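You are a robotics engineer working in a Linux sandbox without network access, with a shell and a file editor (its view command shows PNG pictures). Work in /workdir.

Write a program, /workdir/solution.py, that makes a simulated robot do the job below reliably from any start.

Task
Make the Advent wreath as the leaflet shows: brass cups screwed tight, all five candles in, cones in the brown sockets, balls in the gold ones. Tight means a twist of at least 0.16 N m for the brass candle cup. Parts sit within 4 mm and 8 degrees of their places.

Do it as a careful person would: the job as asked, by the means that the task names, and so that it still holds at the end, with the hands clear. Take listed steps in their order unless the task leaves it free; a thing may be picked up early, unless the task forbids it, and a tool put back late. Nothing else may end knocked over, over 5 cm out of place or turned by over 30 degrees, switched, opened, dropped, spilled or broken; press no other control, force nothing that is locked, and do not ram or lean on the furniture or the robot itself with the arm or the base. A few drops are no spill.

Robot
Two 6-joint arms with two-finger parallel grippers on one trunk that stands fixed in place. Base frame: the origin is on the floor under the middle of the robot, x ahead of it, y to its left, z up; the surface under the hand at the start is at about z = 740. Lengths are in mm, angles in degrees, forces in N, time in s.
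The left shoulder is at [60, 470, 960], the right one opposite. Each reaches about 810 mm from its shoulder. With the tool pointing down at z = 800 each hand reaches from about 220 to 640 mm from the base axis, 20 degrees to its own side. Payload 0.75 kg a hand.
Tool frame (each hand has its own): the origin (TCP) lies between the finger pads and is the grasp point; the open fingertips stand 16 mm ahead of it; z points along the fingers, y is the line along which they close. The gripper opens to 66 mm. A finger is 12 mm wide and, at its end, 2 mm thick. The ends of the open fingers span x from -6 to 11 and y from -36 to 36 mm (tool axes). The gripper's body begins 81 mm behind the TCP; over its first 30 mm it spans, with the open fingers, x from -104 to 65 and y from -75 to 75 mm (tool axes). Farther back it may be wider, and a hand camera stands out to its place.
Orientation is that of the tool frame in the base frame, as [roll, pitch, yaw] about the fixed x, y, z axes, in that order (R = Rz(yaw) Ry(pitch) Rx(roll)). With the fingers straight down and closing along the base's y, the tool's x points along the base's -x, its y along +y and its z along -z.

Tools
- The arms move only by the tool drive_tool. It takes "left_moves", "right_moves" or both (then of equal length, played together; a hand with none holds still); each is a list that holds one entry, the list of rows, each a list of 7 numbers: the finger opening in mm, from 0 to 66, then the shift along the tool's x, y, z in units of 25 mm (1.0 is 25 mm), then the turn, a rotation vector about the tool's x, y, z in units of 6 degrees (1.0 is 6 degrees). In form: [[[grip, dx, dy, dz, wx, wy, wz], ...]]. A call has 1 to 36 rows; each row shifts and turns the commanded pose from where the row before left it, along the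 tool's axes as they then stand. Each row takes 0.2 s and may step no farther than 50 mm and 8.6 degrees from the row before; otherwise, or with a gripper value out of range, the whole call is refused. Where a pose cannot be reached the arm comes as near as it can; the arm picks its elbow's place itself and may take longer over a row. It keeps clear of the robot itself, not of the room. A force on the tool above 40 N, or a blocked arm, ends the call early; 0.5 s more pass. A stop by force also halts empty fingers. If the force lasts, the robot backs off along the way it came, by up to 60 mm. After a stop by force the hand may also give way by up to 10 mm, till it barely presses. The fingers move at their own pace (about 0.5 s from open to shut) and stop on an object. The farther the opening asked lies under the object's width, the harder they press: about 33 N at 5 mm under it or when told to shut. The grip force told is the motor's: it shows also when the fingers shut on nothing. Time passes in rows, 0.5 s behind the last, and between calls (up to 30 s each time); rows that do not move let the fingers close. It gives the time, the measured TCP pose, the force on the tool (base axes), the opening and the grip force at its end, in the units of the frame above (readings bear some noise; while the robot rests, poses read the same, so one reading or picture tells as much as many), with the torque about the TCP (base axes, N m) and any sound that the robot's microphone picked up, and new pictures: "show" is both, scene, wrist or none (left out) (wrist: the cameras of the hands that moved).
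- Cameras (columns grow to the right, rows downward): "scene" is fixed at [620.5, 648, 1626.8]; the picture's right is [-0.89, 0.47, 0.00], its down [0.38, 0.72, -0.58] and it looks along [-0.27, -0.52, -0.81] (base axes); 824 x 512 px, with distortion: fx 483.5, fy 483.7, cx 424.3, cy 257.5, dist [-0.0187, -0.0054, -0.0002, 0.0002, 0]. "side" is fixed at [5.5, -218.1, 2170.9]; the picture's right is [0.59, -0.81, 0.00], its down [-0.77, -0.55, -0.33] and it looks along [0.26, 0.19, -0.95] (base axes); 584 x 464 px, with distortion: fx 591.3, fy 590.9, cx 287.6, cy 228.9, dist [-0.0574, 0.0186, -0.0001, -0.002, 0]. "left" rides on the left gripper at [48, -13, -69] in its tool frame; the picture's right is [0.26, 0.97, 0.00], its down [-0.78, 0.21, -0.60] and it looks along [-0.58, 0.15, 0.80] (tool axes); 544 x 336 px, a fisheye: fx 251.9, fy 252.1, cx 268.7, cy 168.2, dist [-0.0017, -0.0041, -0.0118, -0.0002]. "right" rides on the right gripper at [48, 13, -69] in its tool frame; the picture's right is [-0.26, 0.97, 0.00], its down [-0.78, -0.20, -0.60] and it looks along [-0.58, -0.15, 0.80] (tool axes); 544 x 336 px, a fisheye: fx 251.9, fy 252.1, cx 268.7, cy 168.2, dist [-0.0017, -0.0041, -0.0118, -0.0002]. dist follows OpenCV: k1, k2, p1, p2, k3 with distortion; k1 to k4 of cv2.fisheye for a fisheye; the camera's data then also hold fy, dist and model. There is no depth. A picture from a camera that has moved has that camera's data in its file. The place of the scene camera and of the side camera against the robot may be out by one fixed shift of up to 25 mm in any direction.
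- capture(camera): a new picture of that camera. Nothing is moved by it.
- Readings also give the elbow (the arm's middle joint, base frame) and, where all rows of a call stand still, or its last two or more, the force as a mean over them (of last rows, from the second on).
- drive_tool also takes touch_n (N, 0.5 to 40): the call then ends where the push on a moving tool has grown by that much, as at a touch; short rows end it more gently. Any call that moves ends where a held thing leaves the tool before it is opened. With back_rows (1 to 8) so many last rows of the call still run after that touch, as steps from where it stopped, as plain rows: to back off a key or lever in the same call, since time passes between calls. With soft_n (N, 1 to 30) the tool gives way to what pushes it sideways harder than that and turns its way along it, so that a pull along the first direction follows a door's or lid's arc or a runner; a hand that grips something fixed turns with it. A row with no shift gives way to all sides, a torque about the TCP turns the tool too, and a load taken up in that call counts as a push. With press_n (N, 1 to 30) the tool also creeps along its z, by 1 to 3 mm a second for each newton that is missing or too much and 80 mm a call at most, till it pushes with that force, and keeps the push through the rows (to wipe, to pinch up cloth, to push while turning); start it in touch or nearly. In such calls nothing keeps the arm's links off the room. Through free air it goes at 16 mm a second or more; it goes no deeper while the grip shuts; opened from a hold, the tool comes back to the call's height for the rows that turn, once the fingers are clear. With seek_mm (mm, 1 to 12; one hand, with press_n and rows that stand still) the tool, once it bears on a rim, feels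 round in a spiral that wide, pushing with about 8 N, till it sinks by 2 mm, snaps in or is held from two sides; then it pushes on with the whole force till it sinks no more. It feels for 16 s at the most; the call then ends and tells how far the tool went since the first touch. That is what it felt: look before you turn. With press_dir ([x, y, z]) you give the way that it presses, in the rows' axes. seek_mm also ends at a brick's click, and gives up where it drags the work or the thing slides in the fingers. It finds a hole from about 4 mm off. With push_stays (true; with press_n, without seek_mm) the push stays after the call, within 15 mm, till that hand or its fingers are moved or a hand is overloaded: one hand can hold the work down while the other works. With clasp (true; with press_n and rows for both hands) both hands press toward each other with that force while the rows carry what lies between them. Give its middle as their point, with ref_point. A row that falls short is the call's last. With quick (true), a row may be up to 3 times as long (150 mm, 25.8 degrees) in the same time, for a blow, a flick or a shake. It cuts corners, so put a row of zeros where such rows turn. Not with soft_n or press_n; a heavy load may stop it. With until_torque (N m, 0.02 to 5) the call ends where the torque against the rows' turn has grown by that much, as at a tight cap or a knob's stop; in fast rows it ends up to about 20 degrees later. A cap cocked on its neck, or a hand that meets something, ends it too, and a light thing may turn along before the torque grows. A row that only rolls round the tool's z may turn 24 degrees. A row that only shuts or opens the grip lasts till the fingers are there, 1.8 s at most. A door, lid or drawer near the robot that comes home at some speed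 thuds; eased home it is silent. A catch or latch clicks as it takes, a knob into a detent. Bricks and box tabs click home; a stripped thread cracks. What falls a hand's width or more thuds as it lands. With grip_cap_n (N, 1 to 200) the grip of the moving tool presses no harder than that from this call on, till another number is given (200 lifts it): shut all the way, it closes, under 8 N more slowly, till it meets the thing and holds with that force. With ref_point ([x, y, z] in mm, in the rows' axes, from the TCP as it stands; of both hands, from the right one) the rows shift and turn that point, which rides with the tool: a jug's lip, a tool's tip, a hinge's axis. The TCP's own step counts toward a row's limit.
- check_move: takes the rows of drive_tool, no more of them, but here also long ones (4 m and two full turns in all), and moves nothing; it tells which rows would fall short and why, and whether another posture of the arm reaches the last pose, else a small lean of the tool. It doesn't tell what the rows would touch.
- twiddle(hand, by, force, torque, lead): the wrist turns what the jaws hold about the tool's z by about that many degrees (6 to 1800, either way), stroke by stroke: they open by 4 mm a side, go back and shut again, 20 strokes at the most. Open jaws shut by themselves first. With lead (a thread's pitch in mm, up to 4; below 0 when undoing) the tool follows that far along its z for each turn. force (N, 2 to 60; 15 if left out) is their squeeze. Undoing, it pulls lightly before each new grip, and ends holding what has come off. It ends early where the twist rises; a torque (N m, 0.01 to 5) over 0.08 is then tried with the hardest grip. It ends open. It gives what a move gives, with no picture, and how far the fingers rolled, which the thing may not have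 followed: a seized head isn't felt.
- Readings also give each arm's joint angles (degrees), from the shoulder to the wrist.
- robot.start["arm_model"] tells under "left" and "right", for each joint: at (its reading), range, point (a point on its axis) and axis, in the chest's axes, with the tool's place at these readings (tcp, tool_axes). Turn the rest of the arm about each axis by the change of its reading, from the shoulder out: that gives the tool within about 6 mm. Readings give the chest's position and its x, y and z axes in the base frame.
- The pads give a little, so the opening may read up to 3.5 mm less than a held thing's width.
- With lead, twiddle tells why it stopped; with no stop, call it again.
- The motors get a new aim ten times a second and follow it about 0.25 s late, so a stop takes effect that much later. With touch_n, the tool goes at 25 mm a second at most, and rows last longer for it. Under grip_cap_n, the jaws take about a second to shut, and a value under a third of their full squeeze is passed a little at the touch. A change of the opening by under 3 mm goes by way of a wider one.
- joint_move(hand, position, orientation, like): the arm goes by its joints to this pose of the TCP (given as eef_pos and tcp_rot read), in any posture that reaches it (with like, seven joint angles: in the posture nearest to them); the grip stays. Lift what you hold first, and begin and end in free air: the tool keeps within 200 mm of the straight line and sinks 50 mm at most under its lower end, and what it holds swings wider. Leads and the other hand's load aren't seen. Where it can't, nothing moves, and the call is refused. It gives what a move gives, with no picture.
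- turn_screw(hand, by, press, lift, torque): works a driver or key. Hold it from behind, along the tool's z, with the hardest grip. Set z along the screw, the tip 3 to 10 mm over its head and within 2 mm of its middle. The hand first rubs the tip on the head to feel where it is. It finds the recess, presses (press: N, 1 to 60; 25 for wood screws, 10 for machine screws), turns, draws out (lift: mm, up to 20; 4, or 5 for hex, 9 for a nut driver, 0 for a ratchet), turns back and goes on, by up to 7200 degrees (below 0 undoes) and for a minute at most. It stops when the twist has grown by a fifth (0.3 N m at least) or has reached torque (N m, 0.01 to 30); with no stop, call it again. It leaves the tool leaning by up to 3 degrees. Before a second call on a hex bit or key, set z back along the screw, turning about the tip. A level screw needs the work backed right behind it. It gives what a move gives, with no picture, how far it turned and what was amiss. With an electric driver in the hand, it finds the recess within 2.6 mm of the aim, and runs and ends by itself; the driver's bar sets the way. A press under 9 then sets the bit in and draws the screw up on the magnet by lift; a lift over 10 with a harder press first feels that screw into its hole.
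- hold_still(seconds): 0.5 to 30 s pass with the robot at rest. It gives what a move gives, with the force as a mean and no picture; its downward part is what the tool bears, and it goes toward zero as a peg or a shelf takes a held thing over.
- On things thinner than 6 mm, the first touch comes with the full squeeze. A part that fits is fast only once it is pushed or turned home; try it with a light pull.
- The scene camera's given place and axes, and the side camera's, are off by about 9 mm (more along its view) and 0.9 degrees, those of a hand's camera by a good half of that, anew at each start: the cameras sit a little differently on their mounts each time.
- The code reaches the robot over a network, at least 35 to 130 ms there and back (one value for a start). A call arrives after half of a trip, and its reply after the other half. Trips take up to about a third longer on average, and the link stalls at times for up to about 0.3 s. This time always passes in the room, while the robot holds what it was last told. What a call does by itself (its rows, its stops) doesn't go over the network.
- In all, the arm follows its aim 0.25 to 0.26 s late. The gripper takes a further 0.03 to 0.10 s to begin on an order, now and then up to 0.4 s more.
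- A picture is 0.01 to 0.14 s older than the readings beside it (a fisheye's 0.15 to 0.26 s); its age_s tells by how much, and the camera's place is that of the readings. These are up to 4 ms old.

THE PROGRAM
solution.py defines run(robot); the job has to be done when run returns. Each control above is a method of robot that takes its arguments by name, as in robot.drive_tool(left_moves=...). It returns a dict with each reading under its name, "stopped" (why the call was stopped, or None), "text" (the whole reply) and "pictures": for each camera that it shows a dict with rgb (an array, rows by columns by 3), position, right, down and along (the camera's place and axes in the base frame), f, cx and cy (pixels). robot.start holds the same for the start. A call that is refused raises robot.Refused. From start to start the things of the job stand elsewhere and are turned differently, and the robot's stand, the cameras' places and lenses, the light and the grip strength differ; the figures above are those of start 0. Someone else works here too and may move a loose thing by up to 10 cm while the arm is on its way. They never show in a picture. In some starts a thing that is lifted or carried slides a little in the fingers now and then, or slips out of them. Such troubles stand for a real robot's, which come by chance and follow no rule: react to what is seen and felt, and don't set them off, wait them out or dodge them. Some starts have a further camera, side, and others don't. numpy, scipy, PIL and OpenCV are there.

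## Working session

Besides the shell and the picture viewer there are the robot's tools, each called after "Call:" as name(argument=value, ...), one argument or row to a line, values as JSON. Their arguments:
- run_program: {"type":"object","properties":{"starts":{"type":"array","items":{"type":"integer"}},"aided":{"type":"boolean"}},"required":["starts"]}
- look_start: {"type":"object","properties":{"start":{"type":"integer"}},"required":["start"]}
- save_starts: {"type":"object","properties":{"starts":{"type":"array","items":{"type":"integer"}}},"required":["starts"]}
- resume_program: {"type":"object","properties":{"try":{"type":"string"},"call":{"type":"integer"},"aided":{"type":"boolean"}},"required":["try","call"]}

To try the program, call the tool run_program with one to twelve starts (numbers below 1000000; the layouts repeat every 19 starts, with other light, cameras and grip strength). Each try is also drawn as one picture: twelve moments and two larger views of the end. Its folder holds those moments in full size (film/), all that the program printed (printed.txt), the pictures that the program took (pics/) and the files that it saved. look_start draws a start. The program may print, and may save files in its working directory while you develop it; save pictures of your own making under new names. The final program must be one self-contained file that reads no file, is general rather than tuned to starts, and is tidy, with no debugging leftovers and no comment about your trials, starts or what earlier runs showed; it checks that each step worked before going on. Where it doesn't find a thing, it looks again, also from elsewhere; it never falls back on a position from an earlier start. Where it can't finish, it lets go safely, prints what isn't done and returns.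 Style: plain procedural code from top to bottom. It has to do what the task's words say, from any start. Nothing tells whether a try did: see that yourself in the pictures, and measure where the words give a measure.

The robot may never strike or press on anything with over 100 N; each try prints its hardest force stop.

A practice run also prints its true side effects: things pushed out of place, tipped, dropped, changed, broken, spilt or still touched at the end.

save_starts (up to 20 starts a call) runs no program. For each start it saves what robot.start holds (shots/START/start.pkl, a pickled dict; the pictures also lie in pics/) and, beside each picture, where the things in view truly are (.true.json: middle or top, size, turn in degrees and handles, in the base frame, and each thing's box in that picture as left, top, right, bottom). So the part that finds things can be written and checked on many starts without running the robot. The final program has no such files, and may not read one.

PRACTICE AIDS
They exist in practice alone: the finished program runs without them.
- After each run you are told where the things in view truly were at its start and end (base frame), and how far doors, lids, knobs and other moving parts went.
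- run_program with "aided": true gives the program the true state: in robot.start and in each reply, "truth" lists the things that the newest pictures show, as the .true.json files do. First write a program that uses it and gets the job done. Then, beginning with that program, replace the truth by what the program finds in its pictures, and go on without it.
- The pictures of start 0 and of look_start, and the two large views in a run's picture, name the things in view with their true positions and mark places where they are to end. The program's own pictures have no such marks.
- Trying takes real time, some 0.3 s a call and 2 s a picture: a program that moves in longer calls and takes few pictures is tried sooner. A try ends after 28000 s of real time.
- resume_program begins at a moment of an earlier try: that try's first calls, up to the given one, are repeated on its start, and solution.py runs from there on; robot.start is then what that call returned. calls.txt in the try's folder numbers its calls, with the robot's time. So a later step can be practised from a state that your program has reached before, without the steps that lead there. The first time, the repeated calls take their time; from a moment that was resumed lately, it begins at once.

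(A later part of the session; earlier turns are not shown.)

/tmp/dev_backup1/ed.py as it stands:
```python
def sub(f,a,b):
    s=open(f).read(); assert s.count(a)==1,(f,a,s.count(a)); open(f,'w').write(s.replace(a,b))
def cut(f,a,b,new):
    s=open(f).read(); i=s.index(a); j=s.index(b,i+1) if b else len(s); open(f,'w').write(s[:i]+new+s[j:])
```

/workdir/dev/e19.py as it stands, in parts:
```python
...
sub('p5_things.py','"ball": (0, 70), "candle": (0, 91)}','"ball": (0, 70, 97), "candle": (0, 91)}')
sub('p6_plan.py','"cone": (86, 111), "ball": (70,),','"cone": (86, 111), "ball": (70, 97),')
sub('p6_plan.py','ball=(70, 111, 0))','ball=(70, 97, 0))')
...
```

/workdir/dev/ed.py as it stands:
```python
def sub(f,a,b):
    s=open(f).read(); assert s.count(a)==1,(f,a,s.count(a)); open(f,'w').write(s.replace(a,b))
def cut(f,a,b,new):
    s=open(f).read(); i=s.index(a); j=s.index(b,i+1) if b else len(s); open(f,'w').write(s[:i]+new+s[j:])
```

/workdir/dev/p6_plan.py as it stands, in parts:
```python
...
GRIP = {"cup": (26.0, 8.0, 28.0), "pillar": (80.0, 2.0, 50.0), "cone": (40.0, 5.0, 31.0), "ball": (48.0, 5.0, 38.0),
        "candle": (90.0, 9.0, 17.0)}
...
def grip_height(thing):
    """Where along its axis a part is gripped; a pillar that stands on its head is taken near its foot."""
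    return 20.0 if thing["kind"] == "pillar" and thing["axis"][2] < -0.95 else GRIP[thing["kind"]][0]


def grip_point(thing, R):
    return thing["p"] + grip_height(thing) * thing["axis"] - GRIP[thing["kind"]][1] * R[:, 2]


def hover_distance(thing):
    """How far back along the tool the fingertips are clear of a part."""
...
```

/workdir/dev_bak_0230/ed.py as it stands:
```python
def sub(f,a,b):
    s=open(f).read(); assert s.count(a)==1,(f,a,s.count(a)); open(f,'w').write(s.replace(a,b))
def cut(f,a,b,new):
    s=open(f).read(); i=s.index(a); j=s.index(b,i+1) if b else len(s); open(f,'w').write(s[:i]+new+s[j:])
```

```bash
cd /workdir/dev; for r in 017_start12 019_start31 020_start107; do echo == $r; grep -nE "pick right cup.*None 40" -A32 ../runs/$r/debug.txt | grep -E "pick|locate|gripped|miss|TROUB|held|set down" | sed -E 's/^[0-9]+[-:]//; s/ +/ /g; s/ sp\[[^]]*\]//' | cut -c1-200 | head -20; done
```

```text
== 017_start12
c418 t583 pick right cup [ 753.65 -338.6 740.2 ] [0. 0. 1.] None 40
c421 t594 #84 right locate cup [n111 s0.87 p[ 757.2 -333.2 742.3]] [ 753.65 -338.6 740.2 ] [-0. -0. 1.]
c425 t597 #85 right locate cup [n141 s0.79 p[ 755.5 -333.3 742.8]] [ 757.18 -333.17 742.28] [-0. -0. 1.]
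c425 t597 miss [ 1.37 0.34 -2.01]
c426 t598 miss [-1.08 0.5 -2.5 ]
c427 t598 miss [-0.65 0.69 -1.69]
c428 t600 gripped 27.50 33.20
c430 t602 TROUBLE a part slipped out of the right hand
c472 t657 pick right cup [ 752.98 -330.96 740.04] [0. 0. 1.] None 40
c475 t680 #98 right locate cup [n117 s0.88 p[ 753.1 -329.2 742.4]] [ 752.98 -330.96 740.04] [-0. -0. 1.]
c479 t684 #99 right locate cup [n139 s0.79 p[ 752.6 -329.4 742.5]] [ 753.06 -329.18 742.44] [-0. -0. 1.]
c479 t684 miss [ 2.46 0.39 -1.41]
c480 t684 miss [-0.22 0.1 -3.09]
c481 t685 miss [-0.2 -0.8 -1.02]
c482 t687 gripped 27.20 33.40
c485 t689 #100 right held cup [n102 s0.88 p[ 750.6 -329.8 783. ]] [102, 103] [18.2 -0. 28.09] [17.79 -0.2 26.97] [-0.68 0. -0.73] 27.20
c485 t689 set down [ 400. -300. 740.] [0. 0. 1.]
c488 t697 #101 right held cup [n101 s0.86 p[ 400. -302. 771.6]] [101, 101] [17.79 -0.2 26.97] [17.77 -0.24 26.46] [-0.67 0. -0.74] 27.20
c495 t704 pick right cup [ 400. -300. 740.] [0. 0. 1.] None 0
c498 t712 #102 right locate cup [n98 s0.95 p[ 401.6 -300.5 740.6]] [ 400. -300. 740.] [0. 0. 1.]
== 019_start31
c399 t609 pick right cup [ 750.77 -337.02 740.08] [0. 0. 1.] None 40
c402 t620 #84 right locate cup [n114 s0.86 p[ 756.3 -333.3 741.9]] [ 750.77 -337.02 740.08] [-0. -0. 1.]
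c406 t622 #85 right locate cup [n145 s0.76 p[ 755.7 -333.4 742.5]] [ 756.28 -333.31 741.91] [-0. 0. 1.]
c406 t622 miss [-0.46 -1.14 -4.82]
c407 t624 miss [0.17 0.07 1.89]
c408 t625 gripped 38.40 32.30
c408 t625 TROUBLE the fingers did not close well on a cup
c456 t685 pick right cup [ 755.37 -334.89 739.74] [0. 0. 1.] None 40
c459 t713 #100 right locate cup [n116 s0.88 p[ 758.2 -332.5 741.9]] [ 755.37 -334.89 739.74] [-0. 0. 1.]
c463 t716 #101 right locate cup [n130 s0.69 p[ 757.7 -332.2 742.5]] [ 758.23 -332.52 741.94] [-0. -0. 1.]
c463 t716 miss [ 1.92 -0.21 -1.52]
c464 t717 miss [ 0.06 -0.37 -3.02]
c465 t718 miss [-0.92 -0.03 -1.91]
c466 t720 gripped 27.30 32.60
c469 t722 #102 right held cup [n118 s0.91 p[ 756.1 -333.1 784.4]] [118, 116] [19.04 0. 28.55] [18.48 -0.06 27.14] [-0.68 0. -0.74] 27.30
c469 t722 set down [ 360. -280. 740.] [0. 0. 1.]
c472 t730 #103 right held cup [n105 s0.81 p[ 360.3 -281. 771.4]] [105, 104] [18.48 -0.06 27.14] [18.67 -0.04 26.77] [-0.68 0.01 -0.73] 27.30
c478 t736 pick right cup [ 360. -280. 740.] [0. 0. 1.] None 0
c481 t744 #104 right locate cup [n106 s0.99 p[ 361.5 -280.1 740.6]] [ 360. -280. 740.] [-0. 0. 1.]
c484 t746 #105 right locate cup [n145 s0.94 p[ 361.1 -280.6 741.8]] [ 361.53 -280.13 740.55] [-0.01 0. 1. ]
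== 020_start107
```

```bash
cd /workdir/dev; python3 - <<'E'
from ed import *
sub('p6_plan.py','''def grip_point(thing, R):
    return thing["p"] + grip_height(thing) * thing["axis"] - GRIP[thing["kind"]][1] * R[:, 2]
''','''def grip_point(thing, R):
    """The tool's place for a grasp; slanting fingers take a cup higher up, to clear its wide base."""
    higher = min(4.0, 7 * np.linalg.norm(np.cross(thing["axis"], R[:, 2]))) * (thing["kind"] == "cup")
    return thing["p"] + (grip_height(thing) + higher) * thing["axis"] - GRIP[thing["kind"]][1] * R[:, 2]
''')
E
./lg2 025_start161 100 2000 "pick|TROUB|try (cup|candle)|placed (cup|candle)" 150 | grep -vE "cone|ball|pillar" | sed -E 's/\[\(.*//' | awk '{printf "%s; ", $0} /placed|TROUB/{print ""}' | sed -E 's/c[0-9]+ try [a-z]+ /t/g' | cut -c1-520
```

```text
c103 pick right cup [313.5 -237.87 739.81] [0. 0. 1.] None 0; t[-0.26 -0.19 -4.13]; c132 #39 placed cup [n89 s0.85 p[315.5 -92.4 766.7]] [-0.28 -0.08 1.72] 0.44 []; 
c179 #42 placed cup [n83 s0.87 p[312.3 -84.8 762.8]] [-0.33 0.24 0.81] 0.24 []; 
c179 pick right cup [638.51 -413.04 740.02] [0. 0. 1.] None 0; t[-0.15 -0.03 -2.15]; t[-0.07 0.13 -1.54]; t[-1.02 -0.82 0.52]; t[0.93 0.66 2.22]; t[0.15 2.63 2.98]; t[0.6 -0.35 -0.25]; t[0.18 0.37 2.67]; t[-0.82 -0.79 -0.35]; t[-0.97 -1.68 0.02]; t[0.45 2.83 1.4 ]; t[2.63 1.08 1.71]; t[0.18 0.13 -3.73]; t[0.21 0.12 -0.24]; t[1.61 1.75 1.09]; c407 TROUBLE the cup did not go into its place; 
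c466 pick right cup [259.21 -177.25 739.93] [0. 0. 1.] None 0; t[0.73 0.42 -1.31]; t[-0.9 -0.83 -3.89]; c515 #112 placed cup [n99 s0.93 p[485.9 -98.1 767.3]] [-0.22 -0.14 2.34] 0.25 []; 
c550 #115 placed cup [n80 s0.87 p[488.7 -96.4 763.7]] [0.51 -0.28 1.7 ] 0.86 []; 
c589 pick right cup [332.69 -504.54 739.76] [0. 0. 1.] None 0; t[-0.15 -0.67 -4.12]; c620 #128 placed cup [n86 s0.79 p[302.1 24.7 766.5]] [-0.5 -0.34 1.49] 0.37 ; 
c668 #131 placed cup [n69 s0.81 p[303.6 29.9 762.4]] [-0.44 0.19 0.4 ] 0.60 ; 
c668 pick right cup [368.61 -362.73 739.98] [0. 0. 1.] None 0; t[-0.34 -1.26 -4.05]; c698 #138 placed cup [n94 s0.88 p[381.1 -124.5 766.6]] [0.15 0.27 1.61] 0.32 ; 
c743 #141 placed cup [n71 s0.76 p[379.5 -125.3 763.7]] [0.25 0.26 1.72] 0.59 ; 
c1176 pick right candle [450.01 -405.14 745.85] [0. 0. 1.] None 10; t[0.79 0.34 -20.27]; c1209 #229 placed candle [n128 s0.91 p[320.4 -83.2 776.5]] [-0.98 -0.2 1.49] 0.66 ; 
c1210 pick left candle [321.74 -82.02 775. ] [0. 0. 1.] 8 10; t[1.04 -0.72 -19.76]; c1244 #234 placed candle [n88 s0.59 p[338.2 91.5 774.9]] [0.94 0.21 -0.08] 1.20 ; 
c1244 pick left candle [335.69 90.18 775. ] [0. 0. 1.] 5 10; t[1.25 -1.01 -22.16]; c1278 #239 placed candle [n47 s0.32 p[333.3 85.4 774.4]] [0.16 -2.2 -0.64] 1.99 ; 
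c1278 TROUBLE the candle does not sit right; 
c1326 pick left candle [335.68 90.03 775. ] [0. 0. 1.] 5 10; t[0.14 0.02 -21.98]; c1357 #258 placed candle [n56 s0.39 p[335.4 90.1 774.8]] [0.34 -0.03 -0.15] 0.38 ; 
c1357 TROUBLE the candle does not sit right; 
c1405 pick left candle [335.57 89.85 775. ] [0. 0. 1.] 5 10; t[0.66 -0.76 -19.4 ]; c1433 #277 placed candle [n113 s0.78 p[342.3 90.5 773.6]] [4.28 0.56 -1.45] 1.28 ; 
c1433 pick left candle [336.06 89.75 775. ] [0. 0. 1.] 5 10; t[0.06 -0.75 -19.4 ]; c1464 #282 placed candle [n130 s0.90 p[344.1 89.3 772.7]] [3.83 -0.67 -2.39] 2.51 ; 
c1464 pick left candle [336.35 90.25 775. ] [0. 0. 1.] 5 10; t[0.97 0.47 -22.78]; c1496 #287 placed candle [n72 s0.49 p[338.4 90.3 774.6]] [0.96 0.26 -0.39] 0.88 ; 
c1496 pick left candle [336.1 90.17 775. ] [0. 0. 1.] 5 10; t[0.73 -0.89 -22.56]; c1529 #292 placed candle [n57 s0.40 p[336.3 90.3 775. ]] [-0.3 -1.8 -0.07] 1.30 ; 
c1529 TROUBLE the candle does not sit right; 
c1577 pick left candle [335.78 89.76 775. ] [0. 0. 1.] 5 10; t[-0.1 0.5 -22.39]; c1610 #311 placed candle [n138 s0.97 p[346.2 88.6 772.9]] [4.81 -0.58 -2.27] 3.40 ; 
c1610 pick left candle [336.14 90.01 775. ] [0. 0. 1.] 5 10; t[0.37 -0.18 -22.34]; c1642 #316 placed candle [n71 s0.49 p[337.1 89.9 774.9]] [-0. -0.05 -0.06] 0.54 ; 
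c1642 pick left candle [336.24 90.07 775. ] [0. 0. 1.] 5 10; t[0.34 -0.69 -23.9 ]; c1673 #321 placed candle [n117 s0.81 p[339.8 90. 773.7]] [2.36 -0.19 -1.27] 0.85 ; 
c1673 pick left candle [336.1 90.18 775. ] [0. 0. 1.] 5 10; t[0.84 -0.3 -23.08]; c1705 #326 placed candle [n91 s0.63 p[340.6 90.3 773.6]] [2.29 -0.01 -1.41] 1.47 ; 
c1705 pick left candle [335.99 90.27 775. ] [0. 0. 1.] 5 10; t[-0.08 -1.01 -21.58]; c1736 #331 placed candle [n71 s0.48 p[339.6 89.7 774.6]] [1.77 -1.69 -0.44] 1.46 ; 
c1736 pick left candle [336.07 89.91 775. ] [0. 0. 1.] 5 10; t[1.74 -0.97 -22.1 ]; c1773 #336 placed candle [n118 s0.83 p[509.2 71.4 774.9]] [0.9 -1.95 -0.14] 1.47 ; 
c1774 pick right candle [454.76 -349.28 745.68] [0. 0. 1.] None 20; t[1.22 1.56 -20.66]; c1808 #341 placed candle [n131 s0.93 p[337.1 93.2 776.4]] [-1.08 0.18 1.41] 1.28 ; 
c1808 pick right candle [456.72 -294.77 746.17] [0. 0. 1.] None 10; t[0.59 0.82 -18.17]; c1840 #346 placed candle [n121 s0.86 p[491.5 -96.1 777.8]] [-2.69 -1.16 2.8 ] 1.09 ; 
c1840 pick right candle [461.81 -238. 745.96] [0. 0. 1.] None 10; t[0.84 1.26 -19.64]; c1869 #351 placed candle [n128 s0.88 p[320.1 -84.1 776.5]] [-1.13 -0.63 1.5 ] 0.87 ; 
```

```bash
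cd /workdir/dev && ls && wc -l p*.py && cat build.py && grep -h ' head ' ../runs/025_start*/debug.txt | head -5
```

```text
__pycache__
b1.py
b2.py
b3.py
b4.py
b5.py
ba0.py
build.py
c1.py
c2.py
c3.py
c4.py
cam.py
core.py
drops.txt
dv.py
e1.py
e10.py
e11.py
e12.py
e13.py
e14.py
e15.py
e16.py
e17.py
e18.py
e19.py
e2.py
e3.py
e4.py
e5.py
e6.py
e7.py
e8.py
e9.py
ed.py
ex.py
f1.py
fit0.py
g1.py
g2.py
g3.py
g4.py
g5.py
k1.py
k10.py
k11.py
k12.py
k2.py
k3.py
k4.py
k5.py
k6.py
k7.py
k8.py
k9.py
kin.py
l1.py
l2.py
l3.py
lg
lg2
m1.py
m2.py
m3.py
m4.py
m5.py
mont.py
mp.py
p1_base.py
p2_motion.py
p3_vision.py
p4_ring.py
p5_things.py
p6_plan.py
p7_skills.py
p8_run.py
p9_debug.py
pl.py
s1.py
show.py
sm
spoil.txt
st1.py
st2.py
steps.txt
t1.py
t2.py
t3.py
topple.txt
tries
x1.py
x2.py
x3.py
x4.py
xlib.py
zz.py
   118 p1_base.py
   184 p2_motion.py
   229 p3_vision.py
   199 p4_ring.py
   461 p5_things.py
   307 p6_plan.py
   505 p7_skills.py
   129 p8_run.py
   103 p9_debug.py
    11 pl.py
  2246 total
import sys,glob,os
os.chdir('/workdir/dev')
src=''.join(open(f).read() for f in sorted(glob.glob('p[1-9]_*.py')))
open('core.py','w').write(src)
if len(sys.argv)>1: src+="\n"+open("xlib.py").read()+"\n"+open(sys.argv[1]).read()
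else: src=src.replace('def run(robot):','def _run(robot):')+'\ndef run(robot):\n    _run(Spy(robot))\n'
open('/workdir/solution.py','w').write(src)
import symtable,builtins
top=symtable.symtable(src,'solution.py','exec'); known={s.get_name() for s in top.get_symbols() if s.is_assigned() or s.is_imported() or s.is_namespace()}|set(dir(builtins)); used=set()
def walk(t):
    for s in t.get_symbols():
        if s.is_global() and s.is_referenced():
            used.add(s.get_name())
            if s.get_name() not in known: print('UNDEFINED',s.get_name(),'in',t.get_name())
    for c in t.get_children(): walk(c)
walk(top)
un=[n for n in known-set(dir(builtins))-used if n!='run']
if un: print('unused',un)
c175 t232 #46 head cone [n71 s0.58 p[544.8 -85.3 763.3] sp[0.8 1.1 0.6]] [-4.04  0.93  1.14] 16.73 2.70
c210 t279 #53 head cone [n103 s0.90 p[474.6  51.3 763.2] sp[0.9 0.7 0.8]] [-0.42  1.45  2.25] 14.05 0.19
c245 t322 #60 head cone [n81 s0.80 p[ 391.3 -178.9  761.7] sp[0.4 1.  0.6]] [1.36 1.6  1.43] 5.54 1.15
c345 t441 #79 head cone [n92 s0.79 p[464.5  53.7 761.1] sp[0.7 0.4 0.3]] [ 1.39 -1.35  0.96] 3.96 1.25
c624 t847 #135 head cone [n108 s0.90 p[311.2 -28.9 760.8] sp[0.7 0.4 0.4]] [-0.09 -1.26  1.21] 2.62 1.43
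```

```bash
cd /workdir/dev && cat p7_skills.py
```

```text
# ---------------------------------------------------------------- picking up and putting in

# Sideways offsets (mm) for one try after another at a hole that the part does not enter.
SEARCH = [(0, 0), (-0.5, 0), (-1, 0), (0.5, 0), (0, 1), (0, -1), (0, 0), (-1.5, 1), (-1.5, -1), (1.5, 1), (1.5, -1),
          (-2.5, 0), (0, 0), (1.5, 0)]


def locate(hand, thing, off_by):
    """Look at a part from close by and correct its pose."""
    view = look(hand)
    if thing["kind"] in PICKS and not standing(thing):
        found = fit_lying([with_depth(view, thing)], thing, off_by, (70, 86, 97, 111, 135, 180))
    else:
        found = fit_resting([with_depth(view, thing)], thing, off_by, close=True)
    DEBUG(hand, 'locate', thing['kind'], view, found, thing['p'], found['axis'])
    if found["share"] < 0.45 or found["count"] < 20:
        raise Trouble("a %s is not where it was thought to be" % thing["kind"])
    thing.update(p=found["p"], axis=found["axis"])


def fit_held(hand, view, slide, swing, turn=0.0, above=-1.0):
    """Fit the held part, which may have slid (mm) and swung (degrees) between the pads, beginning with a turn."""
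    thing, R = held_part(hand, view["tool"]), view["tool"][1]
    kind, axes = thing["kind"], np.kron(np.eye(2), R)
    if ARM[hand]["width"] < GRIP[kind][2] / 4:
        ARM[hand]["held"] = None
        raise Trouble("a part slipped out of the %s hand" % hand)
    axis = from_vector(np.radians(turn) * R[:, 1]) @ thing["axis"]
    lean = swing if kind in PICKS else min(swing, 1.0)
    found = fit_part([view], new_part(kind, thing["p"] + GRIP[kind][0] * (thing["axis"] - axis), axis),
                     axes @ doubt([slide, min(slide, 1.0), slide], [lean, swing, lean]) @ axes.T,
                     max(2.0, 1.3 * slide), above, "rose" if kind == "candle" else None)
    sides, end = (found["good"][found["label"] == label] for label in (1, 2))
    found["whole"] = kind not in PICKS or (sides.sum() > 0.6 * len(sides) + 1 and end.sum() > 0.5 * len(end) + 1)
    return found


def clearly_better(found, than):
    return found["count"] > 1.15 * than["count"] + 5


def take_held(hand, view, found):
    p, R = view["tool"]
    ARM[hand]["held"].update(p=R.T @ (found["p"] - p), axis=R.T @ found["axis"])


def measure_held(hand, view, over_table=False):
    """See how the part lies in the fingers; returns whether all of it, with its stem, was made out."""
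    pick, fits = ARM[hand]["held"]["kind"] in PICKS, [fit_held(hand, view, 1.5, 3.0)]
    if over_table or not pick:
        fits.append(fit_held(hand, view, 7.0, 10.0))
    if over_table and not fits[0]["whole"]:
        fits += [fit_held(hand, view, 3.0, 8.0, turn) for turn in (-12, 12, -24, 24, -36, 36)]
    other = max(fits, key=lambda f: (f["whole"], f["count"]))
    found = other if other["whole"] > fits[0]["whole"] or clearly_better(other, fits[0]) else fits[0]
    before = ARM[hand]["held"]["p"]
    if found["whole"]:
        take_held(hand, view, found)
    held = ARM[hand]['held']; DEBUG(hand, 'held', held['kind'], view, found, [f['count'] * (1 if f['whole'] else -1) for f in fits], 'SLID' * (found is not fits[0]), before, held['p'], held['axis'], ARM[hand]['width'])
    return found["whole"]


def watch_held(hand, view):
    """Over the ring, where a pick's stem hardly shows: follow a slide of the held part; returns whether it has moved."""
    kind = ARM[hand]["held"]["kind"]
    if kind == "candle":
        return not measure_held(hand, view)
    still, slid, swung = (fit_held(hand, view, *freedom) for freedom in ((0.1, 0.15), (7.0, 0.15), (7.0, 10.0)))
    found = swung if kind not in PICKS and clearly_better(swung, slid) else slid
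    before = ARM[hand]["held"]["p"]
    if clearly_better(found, still):
        take_held(hand, view, found)
    held = ARM[hand]['held']; DEBUG(hand, 'held', held['kind'], view, found if clearly_better(found, still) else still, [f['count'] for f in (still, slid, swung)], 'SLID' * clearly_better(found, still), before, held['p'], held['axis'], ARM[hand]['width'])
    return clearly_better(found, still) or (swung["whole"] and clearly_better(swung, still))


def lacks_wick(view, pillar):
    """Whether this picture shows the upper end of a standing pillar, and no wick on it."""
    top = pillar["p"] + SHAPE["pillar"][-1][1] * pillar["axis"]
    if not standing(pillar) or unit(view["c"] - top)[2] < 0.6:
        return False
    X, Y = np.meshgrid(*[np.arange(-12, 12.1, 0.5)] * 2)
    light = np.log(sample(view["image"], project(view, top + np.stack([X, Y, 0 * X], -1))).mean(2) + 12)
    thin_and_dark = cv2.morphologyEx(cv2.GaussianBlur(light, (0, 0), 0.8), cv2.MORPH_BLACKHAT, np.ones((7, 7), np.uint8))
    DEBUG('   wick', thin_and_dark[8:-8, 8:-8].max())
    return thin_and_dark[8:-8, 8:-8].max() < 0.07


def hover_over(hand, thing, R):
    """Bring the open fingers near a part and see just where it is."""
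    travel(hand, hover_point(thing, R), R, opening(hand, thing, reachable(hand, grip_point(thing, R), R)))
    locate(hand, thing, 7)


def close_in(hand, thing, R):
    """Bring the open fingers round a part, aiming by the hand's camera."""
    if np.linalg.norm(hover_point(thing, R) - ARM[hand]["p"]) > 5:
        move(hand, hover_point(thing, R), R, step=15)
    move(hand, grip_point(thing, R) - 3 * R[:, 2], R, step=15)
    locate(hand, thing, 2.5)
    if np.linalg.norm(grip_point(thing, R) - ARM[hand]["p"]) > 14:
        raise Trouble("the fingers did not get round a %s" % thing["kind"])
    settle(hand, np.zeros(3), grip_point(thing, R), across=1.2, height=2.0)


def pick_up(hand, thing, angle):
    """Grip and lift a part; returns False if it proves to be turned otherwise than thought, which needs another plan."""
    arm, kind = ARM[hand], thing["kind"]
    height, width = grip_height(thing), GRIP[kind][2]
    park(OTHER[hand])
    DEBUG('pick', hand, kind, thing['p'], thing['axis'], thing['place'], angle)
    R, expected = choose_grasp(hand, thing, angle)[1], thing["axis"]
    hover_over(hand, thing, R)
    if kind == "pillar" and lacks_wick(arm["view"], thing):
        thing.update(p=thing["p"] + SHAPE[kind][-1][1] * thing["axis"], axis=-thing["axis"], place=None)
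    if thing["axis"] @ expected < np.cos(np.radians(10)):
        thing["surprises"] = thing.get("surprises", 0) + 1
        if thing["surprises"] < 4:
            return False
    close_in(hand, thing, R)
    p, R = here(hand)
    drive(hand, [arm["q"]], 0, rest=3)
    DEBUG('   gripped', arm['width'], arm['squeeze'])
    if abs(arm["width"] - width) > 6:
        raise Trouble("the fingers did not close well on a %s" % kind)
    axis = unit(R.T @ thing["axis"] * [1, kind in PICKS, 1])
    middle = R.T @ (thing["p"] + height * thing["axis"] - p) * [1, 0, 1]
    arm["held"] = {"kind": kind, "p": middle - height * axis, "axis": axis}
    forget(thing)
    rise(hand, 45, step=12)
    return True


def holding(hand, foot, R, axis=UP):
    """The tool pose near this attitude that holds the part along this axis with its foot at this point."""
    held = ARM[hand]["held"]
    for _ in range(2):
        R = from_vector(np.cross(R @ held["axis"], axis)) @ R
    return foot - R @ held["p"], R


def see_ring(view, off_by=4.0):
    """Fit the ring in this picture and take over its pose; returns whether it was seen."""
    found = fit([with_depth(view)], ring_edges, *WORLD["ring"], doubt([off_by, off_by, 1.0], [0.3, 0.3, off_by / 4]),
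                (max(5, 3 * off_by), max(4, 2 * off_by), 4, 3))
    DEBUG(view['hand'], 'ring', view, found, np.degrees(to_vector(found['R'])))
    if found["share"] < 0.5 or found["count"] < 25:
        return False
    set_ring(found["p"], found["R"])
    view["ring"] = found["p"], found["R"]
    return True


def look_for_ring(hand):
    """Find the ring again from high above."""
    centre = WORLD["ring"][0]
    yaw = bearing(hand, centre)
    reach = min(np.linalg.norm((centre - shoulder(hand))[:2]) - 130, 470)
    travel(hand, np.r_[(shoulder(hand) + reach * radial(np.radians(yaw)))[:2], 1040], pointing(yaw, 15))
    find_ring([look(hand)])


def mouth_in(view, kind, place):
    """The middle of a place's mouth, as this posture of the arm sees it."""
    p, R = view["ring"]
    return p + R @ (MOUTH[kind] * UP + (0 if place == CENTRE else PLACES[place]))


def landmarks(hand, place, pose):
    """How much of the ring near a place the hand's camera would see from this tool pose."""
    view, (p, R) = ARM[hand]["view"], pose
    points = np.array([spot(k, 30) for k in range(13)])
    uv = project(view, view["tool"][0] + (points - p) @ R @ view["tool"][1].T)
    return sample(view["free"], uv[None])[0] @ (60 / (60 + np.linalg.norm(points - spot(place, 30), axis=1)))


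def choose_landing(hand, goal):
    """The tool attitude that best brings the held part into the pose of the goal: (merit, attitude), or None."""
    held, options = ARM[hand]["held"], []
    clearance = clearance_gauge(hand, narrow(held["kind"]))
    for R in attitudes(hand, goal, np.degrees(np.arctan2(-held["axis"][0], -held["axis"][2]))):
        p, R = holding(hand, goal["p"], R, goal["axis"])
        back, above = p - hover_distance(goal) * R[:, 2], (p + 50 * UP, R)
        worth = merit(hand, [(p, R), ((p + back) / 2, R), (back, R), above], clearance)
        if worth is not None and goal["place"] is not None:
            worth += 2 * min(2.0, landmarks(hand, goal["place"], above))
        options.append((worth, R))
    return best_of(options)


def find_rest(hand, tilts):
    """Where and how to leave the held part on the bare table, at the first of these tilts that can be had."""
    goals = rests(hand, ARM[hand]["held"]["kind"], tilts)
    for goal in goals + [dict(goal, p=goal["p"] + 10 * UP) for goal in goals]:
        if (choose_landing(hand, goal) or [0])[0] > 4:
            return goal
    raise Trouble("there is no room on the table")


def inspect_held(hand):
    """Measure a held pick over the bare table, where its dark stem shows."""
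    for _ in range(2):
        goal = find_rest(hand, [0, 70])
        travel(hand, *holding(hand, goal["p"] + 35 * UP, choose_landing(hand, goal)[1], goal["axis"]))
        if measure_held(hand, look(hand), over_table=True):
            return
    raise Trouble("the stem of the held %s does not show" % goal["kind"])


def choose_place(hand, wanted):
    """The wanted place or, if the held part cannot be brought there, another free one; with the tool's attitude."""
    kind = ARM[hand]["held"]["kind"]
    for place in sorted(set(usable(kind)) - set(mounted(kind)), key=lambda k: k != wanted):
        landing = choose_landing(hand, part_at(kind, place))
        if landing:
            return place, landing[1]
    raise Trouble("the %s cannot be brought to a place" % kind)


def viewpoint(hand, place, R):
    """A pose near a place from which the camera sees the ring past the held part."""
    held, back = ARM[hand]["held"], unit(R[:, 0] * [1, 1, 0])
    above = spot(place, MOUTH[held["kind"]] + 26)
    pose, cup = holding(hand, above, R), held["kind"] == "cup"
    aside = holding(hand, above + (4 * UP - 25 * back if cup else 45 * UP + 70 * back), R)
    DEBUG('   landmarks', landmarks(hand, place, pose), landmarks(hand, place, aside))
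    if cup or landmarks(hand, place, pose) < 1.3:
        return pose if merit(hand, [aside], clearance_gauge(hand, 30, held=held)) is None else aside
    return pose


def line_up(hand, place):
    """Bring the held part upright just above a place; returns the place and its mouth."""
    kind, inspected = ARM[hand]["held"]["kind"], False
    for _ in range(4):
        place, R = choose_place(hand, place)
        travel(hand, *viewpoint(hand, place, R))
        view = look(hand)
        if watch_held(hand, view) and kind in PICKS and not inspected:
            inspect_held(hand)
            inspected = True
        elif see_ring(view):
            mouth = mouth_in(view, kind, place)
            p, R = holding(hand, mouth + 20 * UP, R)
            travel(hand, p, R) if np.linalg.norm(p - ARM[hand]["p"]) > 50 else move(hand, p, R, step=15)
            move(hand, *holding(hand, mouth + 7 * UP, R), step=8)
            view = look(hand)
            watch_held(hand, view)
            return place, mouth_in(view, kind, place) if see_ring(view, 1.0) else mouth
        else:
            look_for_ring(hand)
    raise Trouble("the %s could not be lined up with its place" % kind)


def lower(hand, point, depth):
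    """Lower the held part in short steps to this point and up to so much deeper, till it bears on something."""
    foot, push = ARM[hand]["held"]["p"], 2.5
    reached = point[2] - tip_at(hand, foot)[2]
    while reached < depth + 5 and push < 8:
        nudge(hand, foot, point - (reached + 3) * UP, step=4, push=push)
        before, reached = reached, point[2] - tip_at(hand, foot)[2]
        push = 2.5 if reached > before + 1 else push + 3 + 3 * (ARM[hand]["wrench"][2] > 4.5)
        DEBUG('   lower', tip_at(hand, foot) - point, ARM[hand]['wrench'][:3])


def head_is_home(hand, place):
    """Whether the held pick's head shows just where it is when the stem has gone inside the socket, not beside it."""
    view, kind = look(hand), ARM[hand]["held"]["kind"]
    found = max((fit_held(hand, view, 3.0, 10.0, turn, above=23) for turn in (0, -20, 20)), key=lambda f: f["count"])
    if not see_ring(view, 1.5):
        return True
    off = found["p"] + MIDDLE[kind] * (found["axis"] - UP) - mouth_in(view, kind, place) + (MOUTH[kind] - SEAT[kind]) * UP
    DEBUG('head', kind, view, found, off, tilt_of(found), tilt_of(held_part(hand)))
    return True


def is_in(hand, mouth, depth):
    """Whether the held part has gone to the bottom of the hole at this mouth."""
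    pressed, R = here(hand)
    kind = ARM[hand]["held"]["kind"]
    if kind == "cup":
        watch_held(hand, look(hand))
    miss = pressed + R @ ARM[hand]["held"]["p"] - mouth
    DEBUG('try', kind, miss)
    return min(0.68 * depth, 11) < -miss[2] < depth + 4 and np.hypot(miss[0], miss[1]) < (3.5 if kind == "cup" else 6)


def let_go(hand, thing):
    """Open the fingers and draw back from a part."""
    arm = ARM[hand]
    arm["held"] = None
    WORLD["things"].append(thing)
    drive(hand, [arm["q"]], rest=1)
    set_grip(hand, opening(hand, thing, arm["q"]))
    p, R = here(hand)
    back = p - hover_distance(thing) * R[:, 2]
    if joints_for(hand, back, R) is None:
        rise(hand, back[2] - p[2], step=15)
    else:
        move(hand, back, R, step=15)


def check_seat(hand, thing):
    """Look whether a part that was let go sits right."""
    view = look(hand)
    see_ring(view, 8 if thing["home"] else 4)
    found = fit_seated([with_depth(view, thing)], thing)
    DEBUG('placed', thing['kind'], view, found, found['off'], tilt_of(found), TRUTH(thing['p']))
    if found["share"] < 0.4 or not found["sits"]:
        thing["home"] = False
        raise Trouble("the %s does not sit right" % thing["kind"])


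def put_in(hand, place):
    """Set the held part into a place, push it home and check that it sits."""
    held = ARM[hand]["held"]
    kind = held["kind"]
    depth = MOUTH[kind] - SEAT[kind] - THREAD * (kind == "cup")
    if kind != "candle" and not measure_held(hand, look(hand)):
        inspect_held(hand)
    DEBUG('place', hand, kind, place)
    for out, across in SEARCH:
        place, mouth = line_up(hand, place)
        DEBUG_SPOIL(hand)
        aim = mouth + rot_z(ARM[hand]["q"][0]) @ [out - 0.4, across, 0]
        settle(hand, held["p"], aim + 2 * UP, across=0.8)
        lower(hand, aim, depth)
        if is_in(hand, mouth, depth) and (kind not in PICKS or head_is_home(hand, place)):
            break
        rise(hand, mouth[2] + 25 - tip_at(hand, held["p"])[2], step=8)
        if kind in PICKS:
            inspect_held(hand)
    else:
        raise Trouble("the %s did not go into its place" % kind)
    thing = new_part(kind, spot(place, MOUTH[kind] - depth), place=place)
    let_go(hand, thing)
    check_seat(hand, thing)
    thing["home"] = kind != "cup"


def set_down(hand, goal):
    """Leave the held part on the table in the pose of the goal."""
    landing = choose_landing(hand, goal) or choose_landing(hand, goal := find_rest(hand, STEADY_TILTS[goal["kind"]]))
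    DEBUG('set down', goal['p'], goal['axis'])
    travel(hand, *holding(hand, goal["p"] + 35 * UP, landing[1], goal["axis"]))
    measure_held(hand, look(hand), over_table=True)
    move(hand, *holding(hand, goal["p"] + 8 * UP, landing[1], goal["axis"]), step=8)
    lower(hand, goal["p"], 0)
    let_go(hand, at_rest(goal))


def free_hand(hand):
    """After trouble: set down what the hand holds, or else open the fingers and rise."""
    arm = ARM[hand]
    if not parked(hand):
        drive(hand, [arm["q"]], None if arm["held"] else max(arm["grip"], arm["width"] + 14), rest=1)
        rise(hand, 70)
    anchor(hand)
    if arm["held"]:
        set_down(hand, find_rest(hand, STEADY_TILTS[arm["held"]["kind"]]))


# ---------------------------------------------------------------- screwing the cups tight

SCREWER = "right"
# The twist to reach (N m), with room above the 0.16 asked, and the least that counts.
TWIST_AIM, TWIST_LEAST = 0.23, 0.18
ROLLS = np.arange(-160, 161, 10)
# The point between the fingers' ends, and how far (degrees) they turn between two spokes before they touch one.
FINGER_ENDS, SPOKE_PLAY = np.array([3.5, 0.0, 16.0]), 18.0


def free_sweep(point, ignore=None):
    """The longest range (degrees) through which the wrist can roll above a stud at this point."""
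    R = pointing(bearing(SCREWER, point))
    q, above = (joints_for(SCREWER, np.r_[point[:2], TABLE + z], R) for z in (56, 110))
    if q is None or above is None or q[2] < np.radians(36):
        return 0, 0
    clearance = clearance_gauge(SCREWER, 42, (ignore,))
    blocked = [-1] + [k for k, a in enumerate(ROLLS) if clearance(np.r_[q[:5], np.radians(a)]) < 8] + [len(ROLLS)]
    first, last = max(zip(blocked, blocked[1:]), key=lambda pair: pair[1] - pair[0])
    return (ROLLS[first + 1], ROLLS[last - 1]) if last - first > 2 else (0, 0)


def dish_pose(yaw, pitch, height, spare=0.0):
    """The tool's pose with the ends of the open fingers either side of the dish, at this height."""
    R, ends = pointing(yaw, pitch), spot(CENTRE, height + 5.5 * np.sin(np.radians(pitch)))
    return ends + spare * radial(np.radians(bearing(SCREWER, ends))) - R @ FINGER_ENDS, R


def choose_stroke(degrees):
    """How to turn the ring by all or some of this angle: the tool's first yaw, its pitch and the angle."""
    clearance, options = clearance_gauge(SCREWER, OPEN), []
    for stroke in degrees * np.array([1, 0.6, 0.3]):
        sweep = stroke + SPOKE_PLAY * np.sign(stroke)
        for yaw in np.degrees(to_vector(WORLD["ring"][1])[2]) + np.arange(45, 360, 90):
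            for pitch in range(0, 25, 4):
                poses = [dish_pose(yaw + s * sweep, pitch, z) for s, z in ((1, 40), (0.5, 40), (0, 40), (0, 60))]
                worth = merit(SCREWER, poses, clearance)
                if worth is not None and all(joints_for(SCREWER, *dish_pose(yaw + s * sweep, pitch, 60, 8)) is not None
                                             for s in (0, 1)):
                    options.append((worth - pitch / 4 + 8 * stroke / degrees, (yaw, pitch, stroke)))
    if not options:
        raise Trouble("the ring cannot be reached to turn it")
    return best_of(options)[1]


def turn_ring(degrees):
    """Put the open fingers down between the spokes and turn the ring anticlockwise by one stroke."""
    hand, arm = SCREWER, ARM[SCREWER]
    park(OTHER[hand])
    yaw, pitch, degrees = choose_stroke(degrees)
    sweep = degrees + SPOKE_PLAY * np.sign(degrees)
    travel(hand, *dish_pose(yaw, pitch, 60), OPEN)
    if not see_ring(look(hand)):
        raise Trouble("the ring is not where it was")
    move(hand, *dish_pose(yaw, pitch, 30), step=10)
    see_ring(look(hand), 1.0)
    for height in (26, 19, 12, 6, 1.5):
        p, R = dish_pose(yaw, pitch, height)
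        settle(hand, FINGER_ENDS, p + R @ FINGER_ENDS, across=0.9, height=1.0, tries=3)
    DEBUG('dish', yaw, pitch, arm['wrench'], tip_at(hand, FINGER_ENDS) - spot(CENTRE, 0))
    if tip_at(hand, FINGER_ENDS)[2] - (p + R @ FINGER_ENDS)[2] < 3.5:
        follow(hand, [reachable(hand, *dish_pose(yaw + s * sweep, pitch, 1.0)) for s in np.linspace(0.05, 1, 20)])
        DEBUG('turned', degrees, arm['width'], arm['wrench'], tip_at(hand, FINGER_ENDS) - spot(CENTRE, 0))
        move(hand, *dish_pose(yaw + sweep - 8 * np.sign(degrees), pitch, 2.0))
        set_ring(WORLD["ring"][0], rot_z(np.radians(degrees)) @ WORLD["ring"][1])
    rise(hand, 50, step=10)
    if not see_ring(look(hand), 10):
        look_for_ring(hand)


def workable(studs, degrees):
    """Those of these studs that the wrist could work on from straight above, were the ring turned so far."""
    p, R = WORLD["ring"]
    set_ring(p + 8 * radial(np.radians(bearing(SCREWER, p))) * bool(degrees), rot_z(np.radians(degrees)) @ R)
    sweeps = {k: np.ptp(free_sweep(spot(k, 0), mounted("cup").get(k))) for k in studs}
    set_ring(p, R)
    return [k for k in studs if sweeps[k] >= (220 if degrees else 160)]


def ring_turn():
    return np.degrees(to_vector(WORLD["ring"][1] @ WORLD["ring at first"].T)[2])


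def handy_turn():
    """The angle, close to how the ring stood at first, at which the farthest cup is nearest to a hand."""
    def farthest(degrees):
        cups = WORLD["ring"][0] + PLACES[2::3] @ (rot_z(np.radians(degrees)) @ WORLD["ring at first"]).T
        return max(600, cdist(cups[:, :2], [shoulder(hand)[:2] for hand in SIDE]).min(1).max()) + 0.3 * abs(degrees)
    return min(range(-14, 15, 2), key=farthest)


def turn_ring_to(degrees):
    """Turn the ring in strokes till it stands at this angle from how it stood at first."""
    for _ in range(10):
        left = (degrees - ring_turn() + 180) % 360 - 180
        DEBUG('ring turn', ring_turn(), left, TRUTH(WORLD['ring'][0]))
        if abs(left) < 6:
            return
        turn_ring(left / np.ceil(abs(left) / 64))
    raise Trouble("the ring does not turn")


def tighten(hand, idle):
    """Turn on in small steps while pressing down; returns the twist reached beyond the wrist's own friction."""
    arm, twists = ARM[hand], []
    nudge(hand, np.zeros(3), arm["p"] - 2.5 * UP)
    while len(twists) < 8 and (len(twists) < 3 or np.mean(twists[-3:]) < TWIST_AIM):
        roll(hand, 2.5, 3)
        twists.append(arm["wrench"][5] - idle)
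    DEBUG('   twists', np.array(twists), idle, arm['wrench'])
    return np.mean(twists[-3:])


def screw_tight(cup):
    """Turn a cup home in strokes of the wrist and measure its twist."""
    hand, arm = SCREWER, ARM[SCREWER]
    low, high = free_sweep(cup["p"], cup)
    R = pointing(bearing(hand, cup["p"]))
    now = np.degrees(arm["q"][5]) if np.linalg.norm(arm["p"] - cup["p"]) < 150 else 0
    R = R @ rot_z(np.radians(np.clip(now, low, high)))
    hover_over(hand, cup, R)
    close_in(hand, cup, R)
    turned, idle = 0, 0.1
    while turned < 2000:
        set_grip(hand, 40)
        roll(hand, low - np.degrees(arm["q"][5]), 23)
        set_grip(hand, 0)
        if abs(arm["width"] - GRIP["cup"][2]) > 4:
            raise Trouble("the fingers did not close well on a cup")
        stopped = roll(hand, high - low - 15, 12 if turned < 500 else 9, until_torque=0.12)
        turned += max(60, np.degrees(arm["q"][5]) - low)
        DEBUG('stroke', turned, arm['p'] - cup['p'], arm['wrench'], arm['width'], stopped and stopped[:60])
        if not stopped:
            idle = np.clip(arm["wrench"][5], 0.07, 0.12)
        elif tighten(hand, idle) >= TWIST_LEAST:
            forget(cup)
            let_go(hand, cup)
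            DEBUG('tight', turned)
            cup["home"] = True
            return check_seat(hand, cup)
    raise Trouble("a cup does not get tight")
```

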